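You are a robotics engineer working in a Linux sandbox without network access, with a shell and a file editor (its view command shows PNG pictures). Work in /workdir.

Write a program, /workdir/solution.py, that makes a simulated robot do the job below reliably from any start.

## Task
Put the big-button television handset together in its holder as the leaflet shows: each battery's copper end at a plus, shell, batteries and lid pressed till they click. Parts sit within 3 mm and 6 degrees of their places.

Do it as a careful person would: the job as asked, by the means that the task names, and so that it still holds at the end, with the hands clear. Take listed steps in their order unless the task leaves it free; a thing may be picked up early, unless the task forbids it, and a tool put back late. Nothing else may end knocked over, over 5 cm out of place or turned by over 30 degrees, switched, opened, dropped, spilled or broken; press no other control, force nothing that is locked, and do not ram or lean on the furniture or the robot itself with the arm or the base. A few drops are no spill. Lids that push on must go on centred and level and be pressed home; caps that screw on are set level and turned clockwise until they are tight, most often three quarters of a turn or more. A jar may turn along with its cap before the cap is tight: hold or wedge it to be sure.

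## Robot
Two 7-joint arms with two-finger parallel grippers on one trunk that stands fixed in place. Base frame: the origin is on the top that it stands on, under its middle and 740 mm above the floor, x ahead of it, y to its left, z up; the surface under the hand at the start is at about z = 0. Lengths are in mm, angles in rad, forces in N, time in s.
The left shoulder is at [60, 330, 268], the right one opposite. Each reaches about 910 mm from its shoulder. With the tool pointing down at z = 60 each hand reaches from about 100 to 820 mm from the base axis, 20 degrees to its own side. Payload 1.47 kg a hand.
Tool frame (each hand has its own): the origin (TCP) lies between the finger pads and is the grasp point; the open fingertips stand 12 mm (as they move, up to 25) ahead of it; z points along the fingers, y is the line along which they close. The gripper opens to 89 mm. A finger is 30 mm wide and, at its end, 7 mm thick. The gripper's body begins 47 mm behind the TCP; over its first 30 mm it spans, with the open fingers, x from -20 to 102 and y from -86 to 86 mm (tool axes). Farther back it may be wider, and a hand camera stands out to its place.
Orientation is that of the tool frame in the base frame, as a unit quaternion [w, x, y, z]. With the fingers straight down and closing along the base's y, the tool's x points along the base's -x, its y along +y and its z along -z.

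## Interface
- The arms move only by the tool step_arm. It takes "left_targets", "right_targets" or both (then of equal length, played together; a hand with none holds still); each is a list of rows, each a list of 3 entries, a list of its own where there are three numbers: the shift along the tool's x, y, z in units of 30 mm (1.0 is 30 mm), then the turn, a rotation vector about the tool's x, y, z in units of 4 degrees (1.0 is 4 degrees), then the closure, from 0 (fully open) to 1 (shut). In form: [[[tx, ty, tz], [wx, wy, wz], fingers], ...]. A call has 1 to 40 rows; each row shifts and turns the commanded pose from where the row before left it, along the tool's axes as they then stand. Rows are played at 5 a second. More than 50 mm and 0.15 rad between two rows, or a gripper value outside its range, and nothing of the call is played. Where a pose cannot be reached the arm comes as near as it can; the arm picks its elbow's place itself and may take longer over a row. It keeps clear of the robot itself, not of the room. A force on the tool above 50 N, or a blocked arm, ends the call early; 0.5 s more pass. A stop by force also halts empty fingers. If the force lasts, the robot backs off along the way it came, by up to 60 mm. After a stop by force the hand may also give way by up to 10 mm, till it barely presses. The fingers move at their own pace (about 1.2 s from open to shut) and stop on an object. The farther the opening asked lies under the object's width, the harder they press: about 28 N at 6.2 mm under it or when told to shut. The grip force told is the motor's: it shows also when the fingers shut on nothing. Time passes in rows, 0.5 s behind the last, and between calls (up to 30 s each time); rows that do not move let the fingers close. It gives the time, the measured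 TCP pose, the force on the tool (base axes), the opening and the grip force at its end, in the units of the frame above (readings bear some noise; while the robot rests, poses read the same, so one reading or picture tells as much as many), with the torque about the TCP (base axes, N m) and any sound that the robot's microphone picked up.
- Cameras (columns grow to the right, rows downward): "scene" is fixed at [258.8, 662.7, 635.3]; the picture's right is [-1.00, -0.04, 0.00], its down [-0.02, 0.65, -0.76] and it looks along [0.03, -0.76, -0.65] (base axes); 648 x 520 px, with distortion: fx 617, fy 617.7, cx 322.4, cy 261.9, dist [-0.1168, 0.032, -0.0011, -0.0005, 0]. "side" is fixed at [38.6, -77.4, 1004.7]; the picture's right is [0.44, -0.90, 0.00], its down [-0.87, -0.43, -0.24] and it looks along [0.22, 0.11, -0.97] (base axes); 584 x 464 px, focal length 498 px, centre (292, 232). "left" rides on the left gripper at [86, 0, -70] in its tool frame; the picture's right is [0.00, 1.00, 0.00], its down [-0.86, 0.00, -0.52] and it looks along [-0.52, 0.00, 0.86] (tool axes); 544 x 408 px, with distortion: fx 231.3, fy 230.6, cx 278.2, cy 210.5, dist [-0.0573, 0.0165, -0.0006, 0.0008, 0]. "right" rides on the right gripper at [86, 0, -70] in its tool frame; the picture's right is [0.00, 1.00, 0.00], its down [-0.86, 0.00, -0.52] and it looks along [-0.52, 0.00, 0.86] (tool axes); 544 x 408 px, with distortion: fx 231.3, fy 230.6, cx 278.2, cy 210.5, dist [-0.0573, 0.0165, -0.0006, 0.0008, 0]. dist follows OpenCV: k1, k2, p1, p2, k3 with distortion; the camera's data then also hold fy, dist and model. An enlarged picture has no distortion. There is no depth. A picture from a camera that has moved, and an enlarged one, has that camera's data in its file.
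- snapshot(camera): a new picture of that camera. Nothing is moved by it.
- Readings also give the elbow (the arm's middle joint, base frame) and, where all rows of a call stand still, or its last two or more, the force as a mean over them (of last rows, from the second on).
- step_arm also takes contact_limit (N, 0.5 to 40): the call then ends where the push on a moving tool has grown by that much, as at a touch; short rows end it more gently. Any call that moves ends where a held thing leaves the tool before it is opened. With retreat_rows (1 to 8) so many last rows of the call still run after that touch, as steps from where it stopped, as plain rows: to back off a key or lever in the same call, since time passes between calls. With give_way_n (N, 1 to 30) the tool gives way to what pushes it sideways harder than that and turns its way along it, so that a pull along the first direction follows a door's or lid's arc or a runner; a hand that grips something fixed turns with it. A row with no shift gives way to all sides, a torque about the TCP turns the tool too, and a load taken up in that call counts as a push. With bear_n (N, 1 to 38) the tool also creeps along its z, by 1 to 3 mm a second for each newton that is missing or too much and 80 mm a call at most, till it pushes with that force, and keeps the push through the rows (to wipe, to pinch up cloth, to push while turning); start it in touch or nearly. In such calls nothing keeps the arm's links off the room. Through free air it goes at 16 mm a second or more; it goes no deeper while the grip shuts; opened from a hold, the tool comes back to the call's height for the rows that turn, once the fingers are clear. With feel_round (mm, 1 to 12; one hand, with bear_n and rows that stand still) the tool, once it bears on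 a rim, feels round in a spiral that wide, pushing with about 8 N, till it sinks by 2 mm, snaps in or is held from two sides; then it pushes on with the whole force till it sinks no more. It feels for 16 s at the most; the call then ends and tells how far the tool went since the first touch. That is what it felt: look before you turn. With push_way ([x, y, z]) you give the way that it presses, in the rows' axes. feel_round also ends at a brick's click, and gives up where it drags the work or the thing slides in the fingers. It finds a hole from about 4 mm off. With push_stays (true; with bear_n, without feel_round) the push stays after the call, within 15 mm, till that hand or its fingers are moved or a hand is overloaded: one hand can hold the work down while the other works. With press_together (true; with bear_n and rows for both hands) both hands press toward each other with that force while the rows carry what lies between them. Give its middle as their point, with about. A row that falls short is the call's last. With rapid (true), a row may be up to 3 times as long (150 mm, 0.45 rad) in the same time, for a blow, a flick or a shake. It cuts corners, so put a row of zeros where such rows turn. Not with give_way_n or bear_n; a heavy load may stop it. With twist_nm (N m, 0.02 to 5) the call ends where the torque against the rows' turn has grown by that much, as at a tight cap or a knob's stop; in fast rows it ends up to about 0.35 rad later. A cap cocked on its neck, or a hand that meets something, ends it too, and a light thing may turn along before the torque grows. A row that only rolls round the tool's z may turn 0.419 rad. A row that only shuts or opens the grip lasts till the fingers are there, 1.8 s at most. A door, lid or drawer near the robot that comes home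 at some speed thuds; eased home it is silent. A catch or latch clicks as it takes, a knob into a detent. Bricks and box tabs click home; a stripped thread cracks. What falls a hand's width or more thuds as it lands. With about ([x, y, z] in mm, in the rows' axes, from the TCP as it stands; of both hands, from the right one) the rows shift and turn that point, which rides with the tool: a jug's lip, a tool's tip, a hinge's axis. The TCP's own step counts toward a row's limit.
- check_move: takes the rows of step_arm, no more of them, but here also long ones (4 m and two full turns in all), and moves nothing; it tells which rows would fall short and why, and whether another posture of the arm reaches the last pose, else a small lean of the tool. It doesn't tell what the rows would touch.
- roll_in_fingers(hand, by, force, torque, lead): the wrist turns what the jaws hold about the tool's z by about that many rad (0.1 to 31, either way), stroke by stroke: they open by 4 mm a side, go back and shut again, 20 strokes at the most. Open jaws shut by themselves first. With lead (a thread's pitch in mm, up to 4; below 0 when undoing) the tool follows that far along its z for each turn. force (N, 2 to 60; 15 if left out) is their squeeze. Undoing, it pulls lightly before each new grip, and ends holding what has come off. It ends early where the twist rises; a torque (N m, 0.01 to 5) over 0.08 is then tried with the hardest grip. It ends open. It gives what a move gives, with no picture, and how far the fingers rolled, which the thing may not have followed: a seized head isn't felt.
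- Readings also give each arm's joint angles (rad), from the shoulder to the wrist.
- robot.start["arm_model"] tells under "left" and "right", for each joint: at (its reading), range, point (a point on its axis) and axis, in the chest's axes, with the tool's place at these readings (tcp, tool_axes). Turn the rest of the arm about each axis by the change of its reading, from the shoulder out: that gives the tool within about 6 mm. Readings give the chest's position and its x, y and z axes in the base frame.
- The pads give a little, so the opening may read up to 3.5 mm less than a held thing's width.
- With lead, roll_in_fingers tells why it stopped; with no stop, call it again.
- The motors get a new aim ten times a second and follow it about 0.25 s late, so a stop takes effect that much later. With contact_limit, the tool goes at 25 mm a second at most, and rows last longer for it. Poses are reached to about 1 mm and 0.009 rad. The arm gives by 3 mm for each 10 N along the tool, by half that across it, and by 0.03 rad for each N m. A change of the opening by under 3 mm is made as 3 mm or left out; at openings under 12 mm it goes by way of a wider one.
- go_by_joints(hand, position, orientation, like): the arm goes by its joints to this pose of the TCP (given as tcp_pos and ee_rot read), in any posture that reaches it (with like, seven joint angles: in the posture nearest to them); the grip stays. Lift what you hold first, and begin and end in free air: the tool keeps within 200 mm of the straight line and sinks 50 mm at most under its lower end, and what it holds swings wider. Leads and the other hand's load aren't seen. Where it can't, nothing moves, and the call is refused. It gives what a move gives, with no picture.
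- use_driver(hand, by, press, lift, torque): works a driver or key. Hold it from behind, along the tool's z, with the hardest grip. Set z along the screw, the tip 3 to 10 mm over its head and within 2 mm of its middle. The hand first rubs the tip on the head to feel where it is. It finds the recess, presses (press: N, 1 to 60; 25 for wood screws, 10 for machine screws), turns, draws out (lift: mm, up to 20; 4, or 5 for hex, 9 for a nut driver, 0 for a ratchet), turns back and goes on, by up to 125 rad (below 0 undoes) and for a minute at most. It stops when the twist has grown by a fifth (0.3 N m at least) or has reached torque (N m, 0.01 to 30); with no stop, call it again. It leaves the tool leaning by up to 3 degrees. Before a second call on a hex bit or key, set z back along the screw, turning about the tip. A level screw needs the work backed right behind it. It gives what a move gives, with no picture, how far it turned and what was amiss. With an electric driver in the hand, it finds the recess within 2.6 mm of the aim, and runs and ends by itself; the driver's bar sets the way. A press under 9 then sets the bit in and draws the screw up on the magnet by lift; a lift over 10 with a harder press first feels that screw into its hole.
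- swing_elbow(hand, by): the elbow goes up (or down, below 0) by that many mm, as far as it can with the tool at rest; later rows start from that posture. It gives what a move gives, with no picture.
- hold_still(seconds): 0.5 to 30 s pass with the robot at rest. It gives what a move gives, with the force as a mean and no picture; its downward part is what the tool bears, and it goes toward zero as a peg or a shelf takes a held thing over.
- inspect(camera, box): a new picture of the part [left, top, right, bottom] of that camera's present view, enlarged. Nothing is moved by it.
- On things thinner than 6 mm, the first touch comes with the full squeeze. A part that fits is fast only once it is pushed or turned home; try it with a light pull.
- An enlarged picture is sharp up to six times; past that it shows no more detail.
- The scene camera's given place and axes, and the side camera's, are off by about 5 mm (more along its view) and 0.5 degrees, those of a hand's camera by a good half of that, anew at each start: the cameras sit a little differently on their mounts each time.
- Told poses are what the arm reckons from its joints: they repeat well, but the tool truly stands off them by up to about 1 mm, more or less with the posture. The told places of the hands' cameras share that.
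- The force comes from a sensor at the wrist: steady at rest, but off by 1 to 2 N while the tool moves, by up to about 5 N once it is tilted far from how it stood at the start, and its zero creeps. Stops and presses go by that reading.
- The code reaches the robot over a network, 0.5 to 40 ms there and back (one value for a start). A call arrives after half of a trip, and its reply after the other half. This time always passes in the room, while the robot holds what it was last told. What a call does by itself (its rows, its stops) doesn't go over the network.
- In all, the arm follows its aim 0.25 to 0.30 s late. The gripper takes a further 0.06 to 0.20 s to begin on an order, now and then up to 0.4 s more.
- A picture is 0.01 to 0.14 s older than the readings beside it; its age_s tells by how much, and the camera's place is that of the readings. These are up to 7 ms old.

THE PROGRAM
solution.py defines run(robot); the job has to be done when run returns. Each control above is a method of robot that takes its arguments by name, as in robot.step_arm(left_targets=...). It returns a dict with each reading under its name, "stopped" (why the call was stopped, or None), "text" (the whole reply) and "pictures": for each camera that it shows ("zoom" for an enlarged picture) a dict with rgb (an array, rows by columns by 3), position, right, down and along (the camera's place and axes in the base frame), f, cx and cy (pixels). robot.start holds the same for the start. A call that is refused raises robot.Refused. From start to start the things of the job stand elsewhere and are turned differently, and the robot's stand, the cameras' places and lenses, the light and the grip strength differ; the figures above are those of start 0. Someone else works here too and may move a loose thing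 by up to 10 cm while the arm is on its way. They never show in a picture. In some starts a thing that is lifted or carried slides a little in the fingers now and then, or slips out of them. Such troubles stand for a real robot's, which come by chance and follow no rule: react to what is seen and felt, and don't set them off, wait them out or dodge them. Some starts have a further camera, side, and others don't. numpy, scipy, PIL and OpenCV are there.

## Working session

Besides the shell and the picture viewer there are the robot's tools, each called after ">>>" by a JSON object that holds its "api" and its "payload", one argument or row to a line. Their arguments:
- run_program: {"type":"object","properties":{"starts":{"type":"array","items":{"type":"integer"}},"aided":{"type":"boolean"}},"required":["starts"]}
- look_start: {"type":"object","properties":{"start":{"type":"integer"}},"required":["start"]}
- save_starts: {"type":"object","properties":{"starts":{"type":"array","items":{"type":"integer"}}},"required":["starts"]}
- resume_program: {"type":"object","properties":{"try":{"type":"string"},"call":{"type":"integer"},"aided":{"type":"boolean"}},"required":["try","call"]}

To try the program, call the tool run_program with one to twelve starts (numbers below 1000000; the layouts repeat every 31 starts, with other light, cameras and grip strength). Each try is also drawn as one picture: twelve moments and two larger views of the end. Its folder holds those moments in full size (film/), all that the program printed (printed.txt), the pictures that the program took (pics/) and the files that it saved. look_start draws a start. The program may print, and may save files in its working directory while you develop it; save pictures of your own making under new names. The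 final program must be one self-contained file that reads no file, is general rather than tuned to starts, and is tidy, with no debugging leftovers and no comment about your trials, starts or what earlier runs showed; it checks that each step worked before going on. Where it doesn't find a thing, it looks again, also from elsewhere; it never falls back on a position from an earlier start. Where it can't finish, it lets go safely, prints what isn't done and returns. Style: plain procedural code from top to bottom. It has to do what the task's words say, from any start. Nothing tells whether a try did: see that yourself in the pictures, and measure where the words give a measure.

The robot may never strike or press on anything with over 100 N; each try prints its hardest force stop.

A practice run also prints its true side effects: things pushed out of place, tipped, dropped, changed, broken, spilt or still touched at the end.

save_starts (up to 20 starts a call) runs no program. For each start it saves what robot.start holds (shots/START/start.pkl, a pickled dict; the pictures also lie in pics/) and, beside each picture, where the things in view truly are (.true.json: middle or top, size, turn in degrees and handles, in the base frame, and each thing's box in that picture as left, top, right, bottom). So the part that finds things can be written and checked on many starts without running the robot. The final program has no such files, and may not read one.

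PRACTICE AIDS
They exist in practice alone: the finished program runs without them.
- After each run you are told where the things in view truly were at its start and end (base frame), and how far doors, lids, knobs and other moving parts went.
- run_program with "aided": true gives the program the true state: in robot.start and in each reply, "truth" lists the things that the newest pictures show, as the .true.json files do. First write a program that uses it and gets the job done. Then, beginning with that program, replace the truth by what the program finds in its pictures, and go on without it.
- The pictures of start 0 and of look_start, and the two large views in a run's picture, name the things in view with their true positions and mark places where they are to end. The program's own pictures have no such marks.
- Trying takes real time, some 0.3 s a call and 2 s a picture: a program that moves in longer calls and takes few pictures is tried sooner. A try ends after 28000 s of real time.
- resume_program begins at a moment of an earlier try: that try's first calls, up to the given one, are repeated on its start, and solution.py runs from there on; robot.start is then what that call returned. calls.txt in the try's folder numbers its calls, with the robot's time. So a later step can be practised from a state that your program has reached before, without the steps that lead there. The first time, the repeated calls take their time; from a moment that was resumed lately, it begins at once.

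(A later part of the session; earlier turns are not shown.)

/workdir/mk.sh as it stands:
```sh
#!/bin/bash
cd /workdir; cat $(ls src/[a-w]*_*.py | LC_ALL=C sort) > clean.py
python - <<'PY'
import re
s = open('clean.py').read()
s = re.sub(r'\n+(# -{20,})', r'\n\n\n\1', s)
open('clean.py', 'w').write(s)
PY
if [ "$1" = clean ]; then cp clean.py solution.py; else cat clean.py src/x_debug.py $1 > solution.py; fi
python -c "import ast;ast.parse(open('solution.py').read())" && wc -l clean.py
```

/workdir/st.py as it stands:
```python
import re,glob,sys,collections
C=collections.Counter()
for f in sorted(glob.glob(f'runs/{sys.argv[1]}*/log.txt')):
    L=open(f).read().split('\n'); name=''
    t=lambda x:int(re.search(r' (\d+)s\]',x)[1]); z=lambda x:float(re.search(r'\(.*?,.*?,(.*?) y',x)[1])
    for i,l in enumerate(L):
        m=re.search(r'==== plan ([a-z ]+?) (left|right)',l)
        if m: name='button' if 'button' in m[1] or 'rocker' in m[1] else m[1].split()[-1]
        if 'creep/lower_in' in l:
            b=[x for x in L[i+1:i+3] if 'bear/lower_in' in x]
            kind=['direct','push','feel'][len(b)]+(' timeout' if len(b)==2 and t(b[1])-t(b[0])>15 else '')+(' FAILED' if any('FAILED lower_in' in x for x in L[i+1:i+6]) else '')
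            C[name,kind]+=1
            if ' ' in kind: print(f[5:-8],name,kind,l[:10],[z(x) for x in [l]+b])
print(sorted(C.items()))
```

>>> {"api": "run_program", "payload": {
  "starts": [154,155,156,157,158,159,160,161]
}}

```text
start 154: the program ran to its end; ended at 420 s after 308 calls; force stops 0; side effects: none; picture: runs/064_start154/film.png
truly, at the start (base frame, mm): round button middle [456.0, 78.0, 8.0], turned 9.0 degrees; rocker button middle [255.0, 152.0, 8.0], turned -155.0 degrees; rocker button middle [378.0, 152.0, 8.0], turned -112.0 degrees; big round button middle [312.0, 124.0, 8.0], turned -54.0 degrees; square button middle [450.0, 238.0, 8.0], turned 173.0 degrees; square button middle [124.0, -71.0, 8.0], turned 96.0 degrees; square button middle [248.0, 201.0, 8.0], turned 2.0 degrees; square button middle [260.0, 32.0, 8.0], turned -10.0 degrees; circuit board middle [462.0, -48.0, 17.0], turned -89.0 degrees; handset back shell middle [211.0, -97.0, 10.0], turned 89.0 degrees; copper-ended battery middle [138.0, -138.0, 5.0], turned -155.0 degrees; copper-ended battery middle [389.0, -286.0, 10.0], turned 120.0 degrees; battery lid middle [452.0, -222.0, 18.0], turned -79.0 degrees; battery rest middle [403.0, -231.0, 9.0], turned -79.0 degrees; router middle [574.0, -338.0, 80.0], turned -90.0 degrees; handset leaflet middle [617.0, -40.0, 133.0], turned -92.0 degrees
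truly, at the end (base frame, mm): round button middle [367.0, -113.0, 19.0], turned -2.0 degrees; rocker button middle [343.0, -79.0, 19.0], turned 90.0 degrees; rocker button middle [369.0, -79.0, 19.0], turned -90.0 degrees; big round button middle [356.0, -41.0, 19.0], turned -90.0 degrees; square button middle [368.0, -9.0, 19.0], turned 180.0 degrees; square button middle [343.0, -9.0, 19.0], turned 90.0 degrees; square button middle [368.0, 19.0, 19.0], turned 0.0 degrees; square button middle [343.0, 18.0, 19.0], turned 1.0 degrees; circuit board middle [356.0, -40.0, 32.0], turned -90.0 degrees; handset back shell middle [356.0, -39.0, 33.0], turned -90.0 degrees; copper-ended battery middle [348.0, 10.0, 37.0], turned -90.0 degrees; copper-ended battery middle [362.0, 10.0, 37.0], turned 90.0 degrees; battery lid middle [355.0, 10.0, 43.0], turned -89.0 degrees; video lead middle [294.0, -405.0, 3.0]
The handset is put together.

start 155: the program ran to its end; ended at 425 s after 344 calls; force stops 0; side effects: none; picture: runs/064_start155/film.png
truly, at the start (base frame, mm): round button middle [478.0, 65.0, 8.0], turned 172.0 degrees; rocker button middle [356.0, 202.0, 8.0], turned -58.0 degrees; rocker button middle [412.0, 117.0, 8.0], turned 179.0 degrees; big round button middle [332.0, 151.0, 8.0], turned -110.0 degrees; square button middle [454.0, 213.0, 8.0], turned 127.0 degrees; square button middle [253.0, 35.0, 8.0], turned 92.0 degrees; square button middle [239.0, 148.0, 8.0], turned -70.0 degrees; square button middle [251.0, 0.0, 8.0], turned -167.0 degrees; circuit board middle [461.0, -56.0, 17.0], turned -89.0 degrees; handset back shell middle [168.0, -37.0, 10.0], turned -109.0 degrees; copper-ended battery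 middle [198.0, -187.0, 5.0], turned -44.0 degrees; copper-ended battery middle [236.0, -294.0, 5.0], turned 53.0 degrees; battery lid middle [411.0, -214.0, 18.0], turned -91.0 degrees; battery rest middle [361.0, -213.0, 9.0], turned -91.0 degrees; handset front shell middle [355.0, -40.0, 24.0], turned -90.0 degrees; ribbed rest middle [461.0, -56.0, 6.0], turned -89.0 degrees
truly, at the end (base frame, mm): round button middle [367.0, -114.0, 19.0], turned 180.0 degrees; rocker button middle [368.0, -80.0, 19.0], turned -90.0 degrees; rocker button middle [343.0, -80.0, 19.0], turned 90.0 degrees; big round button middle [355.0, -43.0, 19.0], turned -90.0 degrees; square button middle [368.0, -11.0, 19.0], turned 90.0 degrees; square button middle [343.0, -11.0, 19.0], turned 90.0 degrees; square button middle [368.0, 17.0, 19.0], turned -90.0 degrees; square button middle [343.0, 17.0, 19.0], turned -180.0 degrees; circuit board middle [355.0, -41.0, 32.0], turned -90.0 degrees; handset back shell middle [356.0, -41.0, 33.0], turned -90.0 degrees; copper-ended battery middle [348.0, 8.0, 37.0], turned -90.0 degrees; copper-ended battery middle [362.0, 8.0, 37.0], turned 90.0 degrees; battery lid middle [355.0, 8.0, 43.0], turned -90.0 degrees; network plug middle [410.0, -523.0, 7.0], turned -90.0 degrees; video lead middle [293.0, -405.0, 3.0]
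282 loca battery lid; 324 down battery lid; The handset is put together.
344 go ;

start 156: the program ran to its end; ended at 451 s after 320 calls; force stops 0; side effects: none; picture: runs/064_start156/film.png
truly, at the start (base frame, mm): round button middle [410.0, 248.0, 8.0], turned -117.0 degrees; rocker button middle [245.0, 257.0, 8.0], turned -148.0 degrees; rocker button middle [300.0, 311.0, 8.0], turned 121.0 degrees; big round button middle [244.0, 161.0, 8.0], turned -111.0 degrees; square button middle [464.0, 381.0, 8.0], turned 116.0 degrees; square button middle [359.0, 202.0, 8.0], turned -145.0 degrees; square button middle [472.0, 194.0, 8.0], turned 67.0 degrees; square button middle [423.0, 163.0, 8.0], turned -39.0 degrees; circuit board middle [452.0, 35.0, 17.0], turned -90.0 degrees; handset back shell middle [127.0, 144.0, 10.0], turned -77.0 degrees; copper-ended battery middle [311.0, -144.0, 13.0], turned -106.0 degrees; copper-ended battery middle [266.0, -57.0, 5.0], turned 157.0 degrees; battery lid middle [416.0, -174.0, 18.0], turned -106.0 degrees; handset leaflet middle [610.0, 55.0, 133.0], turned -90.0 degrees; handset front shell middle [355.0, 60.0, 24.0], turned -90.0 degrees; router middle [574.0, -238.0, 80.0], turned -90.0 degrees
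truly, at the end (base frame, mm): round button middle [367.0, -12.0, 19.0], turned -86.0 degrees; rocker button middle [343.0, 21.0, 19.0], turned 90.0 degrees; rocker button middle [368.0, 21.0, 19.0], turned 90.0 degrees; big round button middle [356.0, 59.0, 19.0], turned -87.0 degrees; square button middle [368.0, 91.0, 19.0], turned 90.0 degrees; square button middle [343.0, 91.0, 19.0], turned 180.0 degrees; square button middle [368.0, 119.0, 19.0], turned 0.0 degrees; square button middle [343.0, 119.0, 19.0], turned -90.0 degrees; circuit board middle [356.0, 61.0, 32.0], turned -90.0 degrees; handset back shell middle [356.0, 61.0, 33.0], turned -90.0 degrees; copper-ended battery middle [363.0, 110.0, 37.0], turned 90.0 degrees; copper-ended battery middle [348.0, 110.0, 37.0], turned -90.0 degrees; battery lid middle [356.0, 110.0, 43.0], turned -90.0 degrees
158 gras yellow; The handset is put together.

start 157: the program ran to its end; ended at 362 s after 287 calls; force stops 0; side effects: none; picture: runs/064_start157/film.png
truly, at the start (base frame, mm): round button middle [454.0, 145.0, 8.0], turned 14.0 degrees; rocker button middle [191.0, 158.0, 8.0], turned -78.0 degrees; rocker button middle [410.0, 200.0, 8.0], turned -99.0 degrees; big round button middle [249.0, 50.0, 8.0], turned -96.0 degrees; square button middle [333.0, 224.0, 8.0], turned 122.0 degrees; square button middle [171.0, 61.0, 8.0], turned -119.0 degrees; square button middle [320.0, 161.0, 8.0], turned 109.0 degrees; square button middle [487.0, 105.0, 8.0], turned -105.0 degrees; circuit board middle [474.0, -20.0, 17.0], turned -86.0 degrees; handset back shell middle [183.0, -101.0, 10.0], turned 105.0 degrees; copper-ended battery middle [337.0, -322.0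, 5.0], turned -55.0 degrees; copper-ended battery middle [363.0, -216.0, 13.0], turned -100.0 degrees; battery lid middle [427.0, -228.0, 18.0], turned -100.0 degrees; battery rest middle [378.0, -219.0, 9.0], turned -100.0 degrees; handset leaflet middle [620.0, -30.0, 133.0], turned -89.0 degrees; handset front shell middle [355.0, -40.0, 24.0], turned -90.0 degrees
truly, at the end (base frame, mm): round button middle [367.0, -112.0, 19.0], turned -2.0 degrees; rocker button middle [368.0, -79.0, 19.0], turned -90.0 degrees; rocker button middle [343.0, -79.0, 19.0], turned -90.0 degrees; big round button middle [356.0, -41.0, 19.0], turned -90.0 degrees; square button middle [368.0, -9.0, 19.0], turned 91.0 degrees; square button middle [343.0, -9.0, 19.0], turned -180.0 degrees; square button middle [368.0, 19.0, 19.0], turned 88.0 degrees; square button middle [343.0, 18.0, 19.0], turned -90.0 degrees; circuit board middle [356.0, -39.0, 32.0], turned -90.0 degrees; handset back shell middle [356.0, -39.0, 33.0], turned -90.0 degrees; copper-ended battery middle [363.0, 10.0, 37.0], turned 90.0 degrees; copper-ended battery middle [349.0, 10.0, 37.0], turned -90.0 degrees; battery lid middle [356.0, 10.0, 44.0], turned -90.0 degrees; network plug middle [410.0, -523.0, 7.0], turned -90.0 degrees; video lead middle [294.0, -405.0, 3.0]
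The handset is put together.

start 158: the program ran to its end; ended at 374 s after 305 calls; force stops 0; side effects: none; picture: runs/064_start158/film.png
truly, at the start (base frame, mm): round button middle [452.0, 143.0, 8.0], turned -138.0 degrees; rocker button middle [200.0, 164.0, 8.0], turned 74.0 degrees; rocker button middle [272.0, 175.0, 8.0], turned -100.0 degrees; big round button middle [316.0, 148.0, 8.0], turned -75.0 degrees; square button middle [443.0, 186.0, 8.0], turned -13.0 degrees; square button middle [221.0, 81.0, 8.0], turned 86.0 degrees; square button middle [374.0, 238.0, 8.0], turned -139.0 degrees; square button middle [273.0, 118.0, 8.0], turned -111.0 degrees; circuit board middle [469.0, -42.0, 17.0], turned -89.0 degrees; handset back shell middle [152.0, -64.0, 10.0], turned -110.0 degrees; copper-ended battery middle [281.0, -273.0, 12.0], turned 105.0 degrees; copper-ended battery middle [376.0, -307.0, 5.0], turned 151.0 degrees; battery lid middle [390.0, -206.0, 18.0], turned -78.0 degrees; ribbed rest middle [469.0, -42.0, 6.0], turned -89.0 degrees; handset front shell middle [355.0, -40.0, 24.0], turned -90.0 degrees; handset leaflet middle [618.0, 5.0, 133.0], turned -93.0 degrees
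truly, at the end (base frame, mm): round button middle [367.0, -113.0, 19.0], turned 180.0 degrees; rocker button middle [343.0, -79.0, 19.0], turned 90.0 degrees; rocker button middle [368.0, -79.0, 19.0], turned -90.0 degrees; big round button middle [355.0, -42.0, 19.0], turned -90.0 degrees; square button middle [368.0, -9.0, 19.0], turned 0.0 degrees; square button middle [343.0, -9.0, 19.0], turned 90.0 degrees; square button middle [368.0, 19.0, 19.0], turned -180.0 degrees; square button middle [343.0, 19.0, 19.0], turned -90.0 degrees; circuit board middle [356.0, -39.0, 32.0], turned -90.0 degrees; handset back shell middle [356.0, -39.0, 33.0], turned -90.0 degrees; copper-ended battery middle [349.0, 10.0, 37.0], turned -90.0 degrees; copper-ended battery middle [363.0, 10.0, 37.0], turned 90.0 degrees; battery lid middle [356.0, 10.0, 43.0], turned -90.0 degrees; network plug middle [410.0, -523.0, 7.0], turned -90.0 degrees; video lead middle [294.0, -405.0, 3.0]
110 loca round; The handset is put together.

start 159: the program ran to its end; ended at 493 s after 376 calls; force stops 0; side effects: none; picture: runs/064_start159/film.png
truly, at the start (base frame, mm): round button middle [493.0, 177.0, 8.0], turned 77.0 degrees; rocker button middle [109.0, 140.0, 8.0], turned 158.0 degrees; rocker button middle [421.0, 149.0, 8.0], turned 25.0 degrees; big round button middle [324.0, 117.0, 8.0], turned -79.0 degrees; square button middle [462.0, 251.0, 8.0], turned -61.0 degrees; square button middle [274.0, 179.0, 8.0], turned -23.0 degrees; square button middle [234.0, 176.0, 8.0], turned -28.0 degrees; square button middle [389.0, 88.0, 8.0], turned 91.0 degrees; circuit board middle [461.0, -25.0, 17.0], turned -84.0 degrees; handset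 back shell middle [205.0, 10.0, 10.0], turned -132.0 degrees; copper-ended battery middle [332.0, -276.0, 11.0], turned -94.0 degrees; copper-ended battery middle [440.0, -292.0, 5.0], turned 174.0 degrees; battery lid middle [464.0, -227.0, 18.0], turned -89.0 degrees; battery rest middle [414.0, -228.0, 9.0], turned -89.0 degrees; handset front shell middle [355.0, -40.0, 24.0], turned -90.0 degrees; ribbed rest middle [461.0, -25.0, 6.0], turned -84.0 degrees
truly, at the end (base frame, mm): round button middle [367.0, -113.0, 19.0], turned 90.0 degrees; rocker button middle [368.0, -79.0, 19.0], turned 90.0 degrees; rocker button middle [343.0, -79.0, 19.0], turned -90.0 degrees; big round button middle [356.0, -42.0, 19.0], turned -90.0 degrees; square button middle [368.0, -10.0, 19.0], turned -90.0 degrees; square button middle [343.0, -9.0, 19.0], turned 0.0 degrees; square button middle [368.0, 18.0, 19.0], turned 1.0 degrees; circuit board middle [355.0, -40.0, 32.0], turned -90.0 degrees; handset back shell middle [356.0, -40.0, 33.0], turned -90.0 degrees; copper-ended battery middle [363.0, 9.0, 37.0], turned 90.0 degrees; copper-ended battery middle [348.0, 9.0, 37.0], turned -90.0 degrees; battery lid middle [356.0, 10.0, 44.0], turned -90.0 degrees; network plug middle [410.0, -523.0, 7.0], turned -90.0 degrees; video lead middle [294.0, -405.0, 3.0]
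95 loca second rocker; 267 down first battery; The handset is put together.

start 160: the program ran to its end; ended at 413 s after 308 calls; force stops 0; side effects: none; picture: runs/064_start160/film.png
truly, at the start (base frame, mm): round button middle [469.0, 128.0, 8.0], turned 22.0 degrees; rocker button middle [301.0, 256.0, 8.0], turned -100.0 degrees; rocker button middle [412.0, 170.0, 8.0], turned -113.0 degrees; big round button middle [326.0, 131.0, 8.0], turned -78.0 degrees; square button middle [526.0, 174.0, 8.0], turned 92.0 degrees; square button middle [281.0, 123.0, 8.0], turned 178.0 degrees; square button middle [368.0, 245.0, 8.0], turned 16.0 degrees; square button middle [402.0, 120.0, 8.0], turned 109.0 degrees; circuit board middle [458.0, -19.0, 17.0], turned -91.0 degrees; handset back shell middle [158.0, 20.0, 10.0], turned 82.0 degrees; copper-ended battery middle [230.0, -254.0, 13.0], turned -88.0 degrees; copper-ended battery middle [297.0, -264.0, 13.0], turned -82.0 degrees; battery lid middle [361.0, -256.0, 18.0], turned -82.0 degrees; handset front shell middle [355.0, -40.0, 24.0], turned -90.0 degrees; handset leaflet middle [609.0, -66.0, 133.0], turned -88.0 degrees; ribbed rest middle [458.0, -19.0, 6.0], turned -91.0 degrees
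truly, at the end (base frame, mm): round button middle [367.0, -113.0, 19.0], turned 2.0 degrees; rocker button middle [368.0, -80.0, 19.0], turned -90.0 degrees; rocker button middle [343.0, -80.0, 19.0], turned -90.0 degrees; big round button middle [355.0, -42.0, 19.0], turned -90.0 degrees; square button middle [368.0, -10.0, 19.0], turned 90.0 degrees; square button middle [343.0, -10.0, 19.0], turned 180.0 degrees; square button middle [368.0, 18.0, 19.0], turned 0.0 degrees; square button middle [343.0, 18.0, 19.0], turned 90.0 degrees; circuit board middle [355.0, -40.0, 32.0], turned -90.0 degrees; handset back shell middle [356.0, -41.0, 33.0], turned -90.0 degrees; copper-ended battery middle [348.0, 8.0, 37.0], turned -90.0 degrees; copper-ended battery middle [363.0, 8.0, 37.0], turned 90.0 degrees; battery lid middle [356.0, 8.0, 43.0], turned -90.0 degrees; video lead middle [293.0, -405.0, 3.0]
261 sits second battery; 267 down second battery; The handset is put together.

start 161: the program ran to its end; ended at 462 s after 354 calls; force stops 0; side effects: none; picture: runs/064_start161/film.png
truly, at the start (base frame, mm): round button middle [471.0, 88.0, 8.0], turned -99.0 degrees; rocker button middle [324.0, 180.0, 8.0], turned 44.0 degrees; rocker button middle [401.0, 234.0, 8.0], turned 13.0 degrees; big round button middle [336.0, 124.0, 8.0], turned 126.0 degrees; square button middle [472.0, 178.0, 8.0], turned 139.0 degrees; square button middle [211.0, 110.0, 8.0], turned -126.0 degrees; square button middle [303.0, 269.0, 8.0], turned -101.0 degrees; square button middle [413.0, 175.0, 8.0], turned -33.0 degrees; circuit board middle [471.0, -51.0, 17.0], turned -91.0 degrees; handset back shell middle [205.0, -32.0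, 10.0], turned 73.0 degrees; copper-ended battery middle [243.0, -230.0, 5.0], turned 18.0 degrees; copper-ended battery middle [310.0, -265.0, 13.0], turned -73.0 degrees; battery lid middle [371.0, -246.0, 18.0], turned -73.0 degrees; router middle [574.0, -338.0, 80.0], turned -90.0 degrees; battery rest middle [324.0, -260.0, 9.0], turned -73.0 degrees; ribbed rest middle [471.0, -51.0, 6.0], turned -91.0 degrees
truly, at the end (base frame, mm): round button middle [366.0, -113.0, 19.0], turned -89.0 degrees; rocker button middle [368.0, -80.0, 19.0], turned 91.0 degrees; rocker button middle [342.0, -80.0, 19.0], turned -90.0 degrees; big round button middle [355.0, -42.0, 19.0], turned 90.0 degrees; square button middle [368.0, -10.0, 19.0], turned 90.0 degrees; square button middle [342.0, -10.0, 19.0], turned 180.0 degrees; square button middle [368.0, 19.0, 19.0], turned -89.0 degrees; square button middle [342.0, 19.0, 19.0], turned 0.0 degrees; circuit board middle [355.0, -40.0, 32.0], turned -90.0 degrees; handset back shell middle [355.0, -39.0, 33.0], turned -90.0 degrees; copper-ended battery middle [348.0, 10.0, 37.0], turned -90.0 degrees; copper-ended battery middle [362.0, 10.0, 37.0], turned 90.0 degrees; battery lid middle [355.0, 10.0, 43.0], turned -90.0 degrees; network plug middle [410.0, -523.0, 7.0], turned -90.0 degrees; video lead middle [294.0, -405.0, 3.0]
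247 gras first battery; 260 gras first battery; 278 down first battery; 309 sits second battery; 315 down second battery; The handset is put together.
```

```bash
cd /workdir; python st.py 064
```

```text
064_start154 shell feel timeout [225 264s] [54.4, 53.9, 52.6]
[(('battery', 'direct'), 16), (('board', 'direct'), 8), (('button', 'direct'), 36), (('button', 'feel'), 8), (('button', 'push'), 20), (('lid', 'direct'), 7), (('lid', 'push'), 1), (('shell', 'direct'), 2), (('shell', 'feel'), 4), (('shell', 'feel timeout'), 1), (('shell', 'push'), 1)]
```

```bash
cd /workdir && ./mk.sh clean && wc -l solution.py && awk 'length>120' solution.py | head && python -c "import ast;ast.parse(open('solution.py').read())" && sed -n 1,420p solution.py
```

```text
1322 clean.py
1322 solution.py
import re
from contextlib import suppress
from copy import copy
from itertools import product
from types import SimpleNamespace

import cv2
import numpy as np
from numpy.linalg import inv, norm
from scipy.optimize import least_squares
from scipy.spatial.transform import Rotation

SIDE = {"left": 1, "right": -1}
OTHER = {"left": "right", "right": "left"}
SHOULDER = {"left": np.array([60.0, 330.0]), "right": np.array([60.0, -330.0])}
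CAMERA = np.array([86.0, 0.0, -70.0])
CROSSING = 78
HAND_CORNERS = np.array([(x, side * y, z) for side in (-1, 1) for x, y, z in (
    (110, 20, -55), (110, 20, -95), (20, 65, -47), (-20, 65, -47), (-64, 18, -78), (-45, 45, -200), (45, 45, -200))])
job = SimpleNamespace()


class Unfinished(Exception):
    """The job cannot go on."""


# ---------------------------------------------------------------- poses

def pose(position=(0, 0, 0), yaw=0.0, pitch=0.0):
    """A 4 x 4 pose; the angles are in degrees."""
    out = np.eye(4)
    out[:3, :3] = Rotation.from_euler("ZY", [yaw, pitch], degrees=True).as_matrix()
    out[:3, 3] = position
    return out


def twist(shift=(0, 0, 0), turn=(0, 0, 0)):
    """A 4 x 4 pose from a shift and a rotation vector."""
    out = pose(shift)
    out[:3, :3] = Rotation.from_rotvec(turn).as_matrix()
    return out


def turn_of(frame):
    return Rotation.from_matrix(frame[:3, :3]).as_rotvec()


def yaw_of(frame):
    """The heading of a frame, from its y axis, which pitching leaves alone."""
    return np.degrees(np.arctan2(-frame[0, 1], frame[1, 1]))


def apply(frame, points):
    return np.asarray(points, float) @ frame[:3, :3].T + frame[:3, 3]


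def raised(frame, by):
    return pose((0, 0, by)) @ frame


def backed(frame, by):
    """A hand pose drawn back along the fingers."""
    return frame @ pose((0, 0, -by))


def wrap(degrees, period=360):
    return (degrees + period / 2) % period - period / 2


def hand_pose(position, yaw, lean=0.0):
    """Fingers down, the camera looking towards yaw; a lean of 31 has it look straight down."""
    return pose(position, yaw, 180 + lean)


# ---------------------------------------------------------------- moving

def call(name, **arguments):
    reply = getattr(job.robot, name)(**arguments)
    job.now.update(reply)
    job.clicks += any(sound in str(reply.get("heard")) for sound in ("snap", "click"))
    return reply


def tool(hand):
    w, x, y, z = job.now[hand + "_ee_rot"]
    return twist(job.now[hand + "_tcp_pos"], Rotation.from_quat([x, y, z, w]).as_rotvec())


def rows_through(hand, frames):
    rows = []
    for here, there in zip([job.aim[hand], *frames], frames):
        step = inv(here) @ there
        rows.append([(step[:3, 3] / 30).tolist(), (np.degrees(turn_of(step)) / 4).tolist(), job.closure[hand]])
    return rows


def winding(hand, frame):
    """How far the wrist is wound from the end of its range, in degrees."""
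    out = frame[:2, 3] - SHOULDER[hand]
    return (SIDE[hand] * (yaw_of(frame) - np.degrees(np.arctan2(out[1], out[0]))) + 25) % 360 - 25


def line(start, goal, step, about=0.0):
    """The poses after start on the straight line to goal; it turns the way round that is nearer to about."""
    turn = about + wrap(yaw_of(goal) - yaw_of(start) - about)
    lean = turn_of(inv(pose(yaw=turn) @ start) @ goal)
    shift = goal[:3, 3] - start[:3, 3]
    count = int(max(norm(shift) / step, (abs(np.radians(turn)) + norm(lean)) / 0.14)) + 1
    frames = []
    for part in np.arange(1, count + 1) / count:
        frames.append(pose(yaw=part * turn) @ start @ twist(turn=part * lean))
        frames[-1][:3, 3] = start[:3, 3] + part * shift
    return frames


def path(hand, goals):
    """The poses from where the hand is by way of the goals, turning as the wrist's range allows."""
    frames = [job.aim[hand]]
    wound = np.degrees(job.now[hand + "_joint angles"][6]) + 160
    for goal in goals:
        step = 24 if job.closure[hand] == 1 else 48
        frames += line(frames[-1], goal, step, SIDE[hand] * (winding(hand, goal) - wound))
        wound = winding(hand, goal)
    return frames[1:]


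def play(hand, frames, **options):
    """Plays the poses and keeps track of the arm's aim, which the tool follows only to a millimetre."""
    rows = rows_through(hand, frames)
    for first in range(0, len(rows), 40):
        reply = call("step_arm", **{hand + "_targets": rows[first:first + 40]}, **options)
        if reply["stopped"]:
            break
    error = inv(frames[-1]) @ tool(hand)
    trust = 1 if reply["stopped"] or norm(error[:3, 3]) > 1.6 else 0.35
    job.aim[hand] = frames[-1] @ twist(trust * error[:3, 3], trust * turn_of(error))
    return reply


def intrusion(frame):
    """How deep a hand at that pose is in the room that the table, leaflet, router and wall may take up."""
    if job.bench is None:
        return 0
    x, y, z = apply(inv(job.bench) @ frame, HAND_CORNERS).T
    leaflet = np.min([y - 140 - 0.68 * z, x - job.leaflet_end + 10, 260 - x], 0)
    router = np.min([y - 125, x - 245, 180 - z], 0)
    return max(leaflet.max(), router.max(), y.max() - 310, 30 - z.min(), 0)


def strain(hand, frame):
    """How unwelcome a hand pose is: 0 is easy, and above 100 it is hardly to be had."""
    wrist, corners = apply(frame, (0, 0, -245)), apply(frame, HAND_CORNERS)
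    reach = norm(wrist[:2] - SHOULDER[hand])
    stretch = np.hypot(reach - 76, wrist[2] - 268) + 76
    cramped = max(260 + 0.35 * max(frame[2, 3] - 30, 0) - reach, 0)
    if job.bench is not None and apply(inv(job.bench), (*SHOULDER[hand], 0))[1] > 45:
        cramped *= 3  # the elbow of a folded arm swings out, and this shoulder stands near the wall
    depths = [intrusion(frame), 200 - reach, 185 - norm(wrist[:2] - SHOULDER[OTHER[hand]]),
              *[62 - norm(corners[:, :2] - column, axis=1).min() for column in ((20, 0), *SHOULDER.values())]]
    return cramped + max(stretch - 620, 0) + 0.3 * max(abs(winding(hand, frame) - 140) - 110, 0) + 4 * max(depths)


def effort(hand, frame):
    """The strain of a pose, plus a little for the turn that leads there."""
    return strain(hand, frame) + 0.05 * abs(winding(hand, frame) - winding(hand, tool(hand)))


def twisted(hand):
    """Whether the arm's first and third joints have turned far against each other."""
    return abs(job.now[hand + "_joint angles"][2]) > 1.5


def change_posture(hand, goal, like):
    """Lifts the hand into free air, then takes it by the joints to the goal, in the posture nearest to like."""
    lift(hand, max(170 - tool(hand)[2, 3], 0))
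    x, y, z, w = Rotation.from_matrix(goal[:3, :3]).as_quat().tolist()
    with suppress(job.robot.Refused):
        call("go_by_joints", hand=hand, position=[*goal[:2, 3].tolist(), max(float(goal[2, 3]), 170)],
             orientation=[w, x, y, z], like=like)
        job.aim[hand] = tool(hand)


def straighten(hand):
    """Brings the elbow over the line from the shoulder to the wrist, away from the wall and the joints' limits."""
    if twisted(hand):
        joints = job.now[hand + "_joint angles"]
        change_posture(hand, tool(hand), [joints[0] + joints[2], 0, 0, joints[3], 0, joints[5], joints[6]])
    out = apply(tool(hand), (0, 0, -245))[:2] - SHOULDER[hand]
    if abs(np.linalg.det([out / norm(out), job.now[hand + "_elbow"][:2] - SHOULDER[hand]])) > 45:
        call("swing_elbow", hand=hand, by=300)


def route(hand, goal, height):
    """The way of least strain to the goal, crossing with the TCP at that height or more."""
    here = job.aim[hand]
    start, end = raised(here, max(height - here[2, 3], 0)), raised(goal, max(height - goal[2, 3], 0))
    spots = [start[:3, 3], end[:3, 3]]
    if job.bench is not None:
        spots.append(apply(job.bench, (0, -40, max(start[2, 3], end[2, 3]))))
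    paths = []
    for turning in [[], *[[pose(spot - frame[:3, 3]) @ frame for frame in (start, end)] for spot in spots]]:
        goals = [start, *turning, end, goal]
        paths.append(path(hand, [b for a, b in zip([here] + goals, goals) if not np.allclose(a, b)]) + [goal])
    return min(paths, key=lambda frames: max(strain(hand, frame) for frame in frames) + 0.3 * len(frames))


def in_reach(hand, goal, height, *further):
    """Whether the arm can take its route to the goal and go on to further poses, clear of the robot's body."""
    frames = route(hand, goal, height)
    frames = frames[::len(frames) // 12 + 1]
    reply = job.robot.check_move(**{hand + "_targets": rows_through(hand, [*frames, goal, *further])})
    last_short = re.search(r"(\d+) \(row", reply["text"])
    return last_short is None or int(last_short[1]) <= len(frames)


def go(hand, goal, height=0.0):
    """Takes the hand to the goal, feeling its way where it passes close to things; tells whether it got there."""
    if intrusion(goal) > 45:
        return False
    for _ in range(2):
        straighten(hand)
        job.way = route(hand, goal, height)
        care = {"contact_limit": 10} if max(map(intrusion, job.way)) > 8 else {}
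        if play(hand, job.way, **care)["stopped"]:
            return False
        if not twisted(hand):
            break
    return norm(tool(hand)[:3, 3] - goal[:3, 3]) < 4


def slide(hand, goal):
    """A short, straight move."""
    play(hand, line(job.aim[hand], goal, 12) + [goal])


def lift(hand, by):
    slide(hand, raised(job.aim[hand], by))


def creep(hand, goal, by_way_of=None):
    """Moves gently towards the goal, up to the first touch; gives how far above it the hand ends."""
    frames = [job.aim[hand]] + ([] if by_way_of is None else line(job.aim[hand], by_way_of, 5))
    play(hand, frames[1:] + line(frames[-1], goal, 2) + [goal], contact_limit=4)
    return tool(hand)[2, 3] - goal[2, 3]


def bear(hand, force, rows, **options):
    """Pushes along the fingers with that force."""
    play(hand, [job.aim[hand]] * rows, bear_n=force, **options)


def set_opening(hand, opening):
    job.closure[hand] = float(np.clip(1 - opening / 89, 0, 1))
    play(hand, [job.aim[hand]])


def viewpoint(point, distance, yaw, lean=0.0, sight=(-0.3, 0, 0.954)):
    """The hand pose that shows the point along that line of sight, given in the tool's axes."""
    frame = hand_pose((0, 0, 0), yaw, lean)
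    frame[:3, 3] = point - apply(frame, CAMERA + distance * np.array(sight) / norm(sight))
    return frame


def park(hand):
    """Takes a hand up and out of the other's way."""
    spots = [hand_pose((*(SHOULDER[hand] + 370 * pose(yaw=way)[:2, 0]), 300), way + 30 * SIDE[hand])
             for way in range(-75, 76, 15)]
    work = apply(job.bench, (0, -40, 0))[:2]
    spot = min(spots, key=lambda frame: strain(hand, frame) - min(norm(frame[:2, 3] - work), 600))
    if norm(tool(hand)[:3, 3] - spot[:3, 3]) > 20:
        go(hand, spot, 200)
    if norm(tool(hand)[:3, 3] - spot[:3, 3]) > 100:
        change_posture(hand, spot, job.robot.start[hand + "_joint angles"])


# ---------------------------------------------------------------- what the things look like
# A model is a list of convex prisms. A prism's tint is the change of colour on crossing its edge inwards.

DARK, LIGHT = (-0.58, -0.58, -0.58), (0.58, 0.58, 0.58)
WOOD, GREY, TEAL, GREEN = (1, 0, -1), (-1, 0, 1), (-1, 0.6, 0.4), (-1, 1, 0)


def prism(corners, top, height=0.0, tint=(0, 0, 0), axes=np.eye(4)):
    return SimpleNamespace(corners=np.array(corners, float), top=top, bottom=top - height, tint=tint, axes=axes)


def oblong(length, width, x=0.0, y=0.0, radius=0.0):
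    corners = []
    for quarter, (i, j) in enumerate([(1, 1), (-1, 1), (-1, -1), (1, -1)]):
        for angle in np.pi / 2 * (quarter + np.linspace(0, 1, 6 if radius else 1)):
            corners.append((x + i * (length / 2 - radius) + radius * np.cos(angle),
                            y + j * (width / 2 - radius) + radius * np.sin(angle)))
    return corners


def disc(diameter, x=0.0, y=0.0):
    return [(x + diameter / 2 * np.cos(a), y + diameter / 2 * np.sin(a)) for a in np.arange(28) * np.pi / 14]


def button(cap, flange, stem):
    return [prism(cap, 6, 4.9), prism(flange, 7.25, 1.25), prism(stem, 15.05, 7.8), prism(disc(5.35), 15.5, tint=DARK)]


SQUARE = button(oblong(12, 12), oblong(16, 16), oblong(8, 8))
ROCKER = button(oblong(26, 11), oblong(30, 15), oblong(14, 8))
ROUND = button(disc(14), disc(18), oblong(8, 8))
BIG = button(disc(24), disc(28), oblong(12, 12))
BOARD = [prism(oblong(184, 48), 1.6, tint=GREEN), prism(oblong(20, 16, -2), 10.6, 9),
         prism(disc(5, 86, -13), 1.6), prism(disc(5, -86), 1.6),
         *[prism(disc(3.3, 75.4, 5.9 * k), 1.6, tint=LIGHT) for k in range(-3, 4)]]
BACK = [prism(oblong(196, 56, radius=7), 20, 20), prism(oblong(50, 30, 40), 20, tint=LIGHT),
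        prism(oblong(47, 39, -49.5), 20)]
BATTERY = [prism(disc(10.1), 11.5, 33.2, TEAL, pose(pitch=90)), prism(disc(10.1), 21.7, 10.2, WOOD, pose(pitch=90))]
LID = [prism(oblong(54.7, 44.7), 3, 2.6)]
HOLES = [prism(outline, 16.7, tint=WOOD) for outline in (
    disc(25, 2), oblong(27, 12, 40, 12.5), oblong(27, 12, 40, -12.5), disc(15, 73, 11),
    *[oblong(13, 13, x, y) for x in (-58, -30) for y in (-12.5, 12.5)])]
RIM = [prism(oblong(190, 3, 0, y), 23, 6) for y in (-26.5, 26.5)] + [
    prism(oblong(3, 50, x), 23, 6) for x in (-96.5, 96.5)]
POSTS = [prism(disc(size, x, y), top, height) for x, y in ((86, -13), (-86, 0))
         for size, top, height in ((8, 27, 10), (4, 32, 5))]
SLAB = [prism(oblong(184, 48), 1.6, 1.6)]
PEGS = [prism(oblong(5, 4, x, y), 0, 5) for x in (-13, 13) for y in (-8, 8)]
MAST = [prism(disc(92), 50, 50), prism(oblong(190, 56, -22), 200, 150)]
BENCH = [prism(oblong(3000, 3000), 0, 50), prism(oblong(222, 82), 17, 17),
         *[prism(oblong(222, 16, 0, y), 23, 6) for y in (-33, 33)],
         *[prism(oblong(16, 82, x), 23, 6) for x in (-103, 103)]]


def thing(name, model, colour, patch, seat=(0, 0, 0), **more):
    """A part of the handset.

    colour, patch: the hue and saturation (None is grey) and the size that it shows from above
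    base, seat: the part that it goes into, and where
    button: whether it is one of the buttons, which may tumble and are too small to hide their base
    foot, rest: its height on the bare table, and where it is laid out
    handle, tips, shallow: where along it and how high on it the fingertips go, and how much higher they may stay
    widths, play: what the fingers close on, by the hand's turn against it, and how much wider they come down
    faces, tipping: which ways round the hand may stand, and how far it tips the part as it sets it down
    entry, release: how far above its seat it begins to go in, and is let go
    leeway: how much higher than that it may be let go
    press: the height of its top, if it has to be pressed till it clicks
    spots: where to look at it closely
    place, held: its frame on the bench and in the hand, while these are known
    trail: the frames near which it may have fallen, and may lie anyhow
    way, failed, barred: the way of taking it that is planned, those that did not work and those out of reach"""
    plain = dict(base=None, button=False, symmetry=360, foot=0.0, rest=0.0, handle=0, shallow=2.2, play=14,
                 faces=(0, 180), tipping=0, entry=6, release=-0.5, leeway=3, press=None, spots=[(0, 0)], place=None,
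                 held=None, trail=[], way=None, failed=[], barred=[], seated=False)
    return SimpleNamespace(name=name, model=model, colour=colour, patch=np.array(patch), seat=pose(seat),
                           **{**plain, **more})


def handset_parts(shell):
    """The parts in the order of the leaflet's steps."""
    key = dict(base=shell, button=True, tips=9.5, shallow=3.3, release=3.2, leeway=0.7)
    stem = dict(key, symmetry=90, widths={0: 8, 90: 8})
    rocker = dict(key, symmetry=180, widths={0: 8, 90: 14})
    back = thing("back shell", BACK, None, (196, 56), (0, 0, 23), base=shell, widths={0: 56}, tips=7, entry=13,
                 press=20, spots=[(-55, 0), (50, 0)])
    cell = dict(base=back, foot=5.25, rest=5.25, widths={0: 10.5, 90: 44}, play=7, tips=-3, shallow=1.6, entry=11,
                release=9.5, leeway=1.5, press=5.25)
    return [
        thing("big button", BIG, (265, 0.55), (28, 28), (2, 0, 11), **dict(stem, widths={0: 12, 90: 12})),
        thing("first rocker", ROCKER, None, (30, 15), (40, 12.5, 11), **rocker),
        thing("second rocker", ROCKER, None, (30, 15), (40, -12.5, 11), **rocker),
        thing("round button", ROUND, (1, 0.7), (18, 18), (73, 11, 11), **stem),
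        thing("orange button", SQUARE, (23, 0.83), (16, 16), (-30, 12.5, 11), **stem),
        thing("green button", SQUARE, (127, 0.45), (16, 16), (-30, -12.5, 11), **stem),
        thing("yellow button", SQUARE, (47, 0.88), (16, 16), (-58, 12.5, 11), **stem),
        thing("blue button", SQUARE, (222, 0.65), (16, 16), (-58, -12.5, 11), **stem),
        thing("circuit board", BOARD, (140, 0.42), (184, 48), (0, 0, 27), base=shell, rest=12, handle=-2,
              widths={0: 16, 90: 20}, tips=3.2, spots=[(-60, 0), (60, 0)]),
        back,
        thing("first battery", BATTERY, (178, 0.42), (33, 10), (-49.5, -7.2, 14.25), **cell),
        thing("second battery", BATTERY, (178, 0.42), (33, 10), (-49.5, 7.2, 14.25), **cell),
        thing("battery lid", LID, None, (55, 45), (-49.5, 0, 20), base=back, symmetry=180, foot=3.7, rest=17.8,
              widths={0: 45, 90: 55}, tips=-1, shallow=1.6, release=0, leeway=2.6, press=3.4)]


# ---------------------------------------------------------------- pictures

def camera_pose(picture):
    axes = np.c_[picture["right"], picture["down"], picture["along"]]
    return twist(picture["position"], Rotation.from_matrix(axes).as_rotvec())


def tip_length(opening):
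    """How far the fingertips stand ahead of the TCP."""
    return np.interp(opening, (27, 45, 62, 89), (25.3, 23.4, 20.6, 12.2))


def in_front(camera):
    """The fingers that stand in a hand camera's view, as a list of model and frame."""
    if camera not in SIDE:
        return []
    tip, gap = tip_length(job.now[camera + "_opening"]), job.now[camera + "_opening"] + 3
    fingers = [prism(oblong(33, thickness, 0, side * (gap + thickness) / 2), tip - back, 40)
               for side in (-1, 1) for thickness, back in ((7, -0.5), (13, 7), (40, 35))]
    return [(fingers + [prism(oblong(70, 170), -40, 60)], tool(camera))]


def prepared(picture, camera):
    """A picture with its camera's pose and lens, corrected by the calibration."""
    mount, lens = job.mount.get(camera, (np.eye(4), 1.0))
    smooth = cv2.GaussianBlur(picture["rgb"].astype(np.float32), (0, 0), 1.0)
    return SimpleNamespace(
        rgb=picture["rgb"], smooth=smooth, grain=1.5 + 1.5 * np.median(norm(smooth[2:] - smooth[:-2], axis=2)),
        camera=camera, pose=camera_pose(picture) @ mount, dist=picture.get("dist"), in_front=in_front(camera),
        focal=lens * np.array([picture["f"], picture.get("fy", picture["f"])]),
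        centre=np.array([picture["cx"], picture["cy"]]))


def project(picture, points):
    local = apply(inv(picture.pose), points)
    depth = np.maximum(local[..., 2], 1e-3)
    x, y = np.clip(local[..., 0] / depth, -2, 2), np.clip(local[..., 1] / depth, -2, 2)
    if picture.dist is not None:
        k1, k2, p1, p2, k3 = picture.dist
        r2 = x * x + y * y
```

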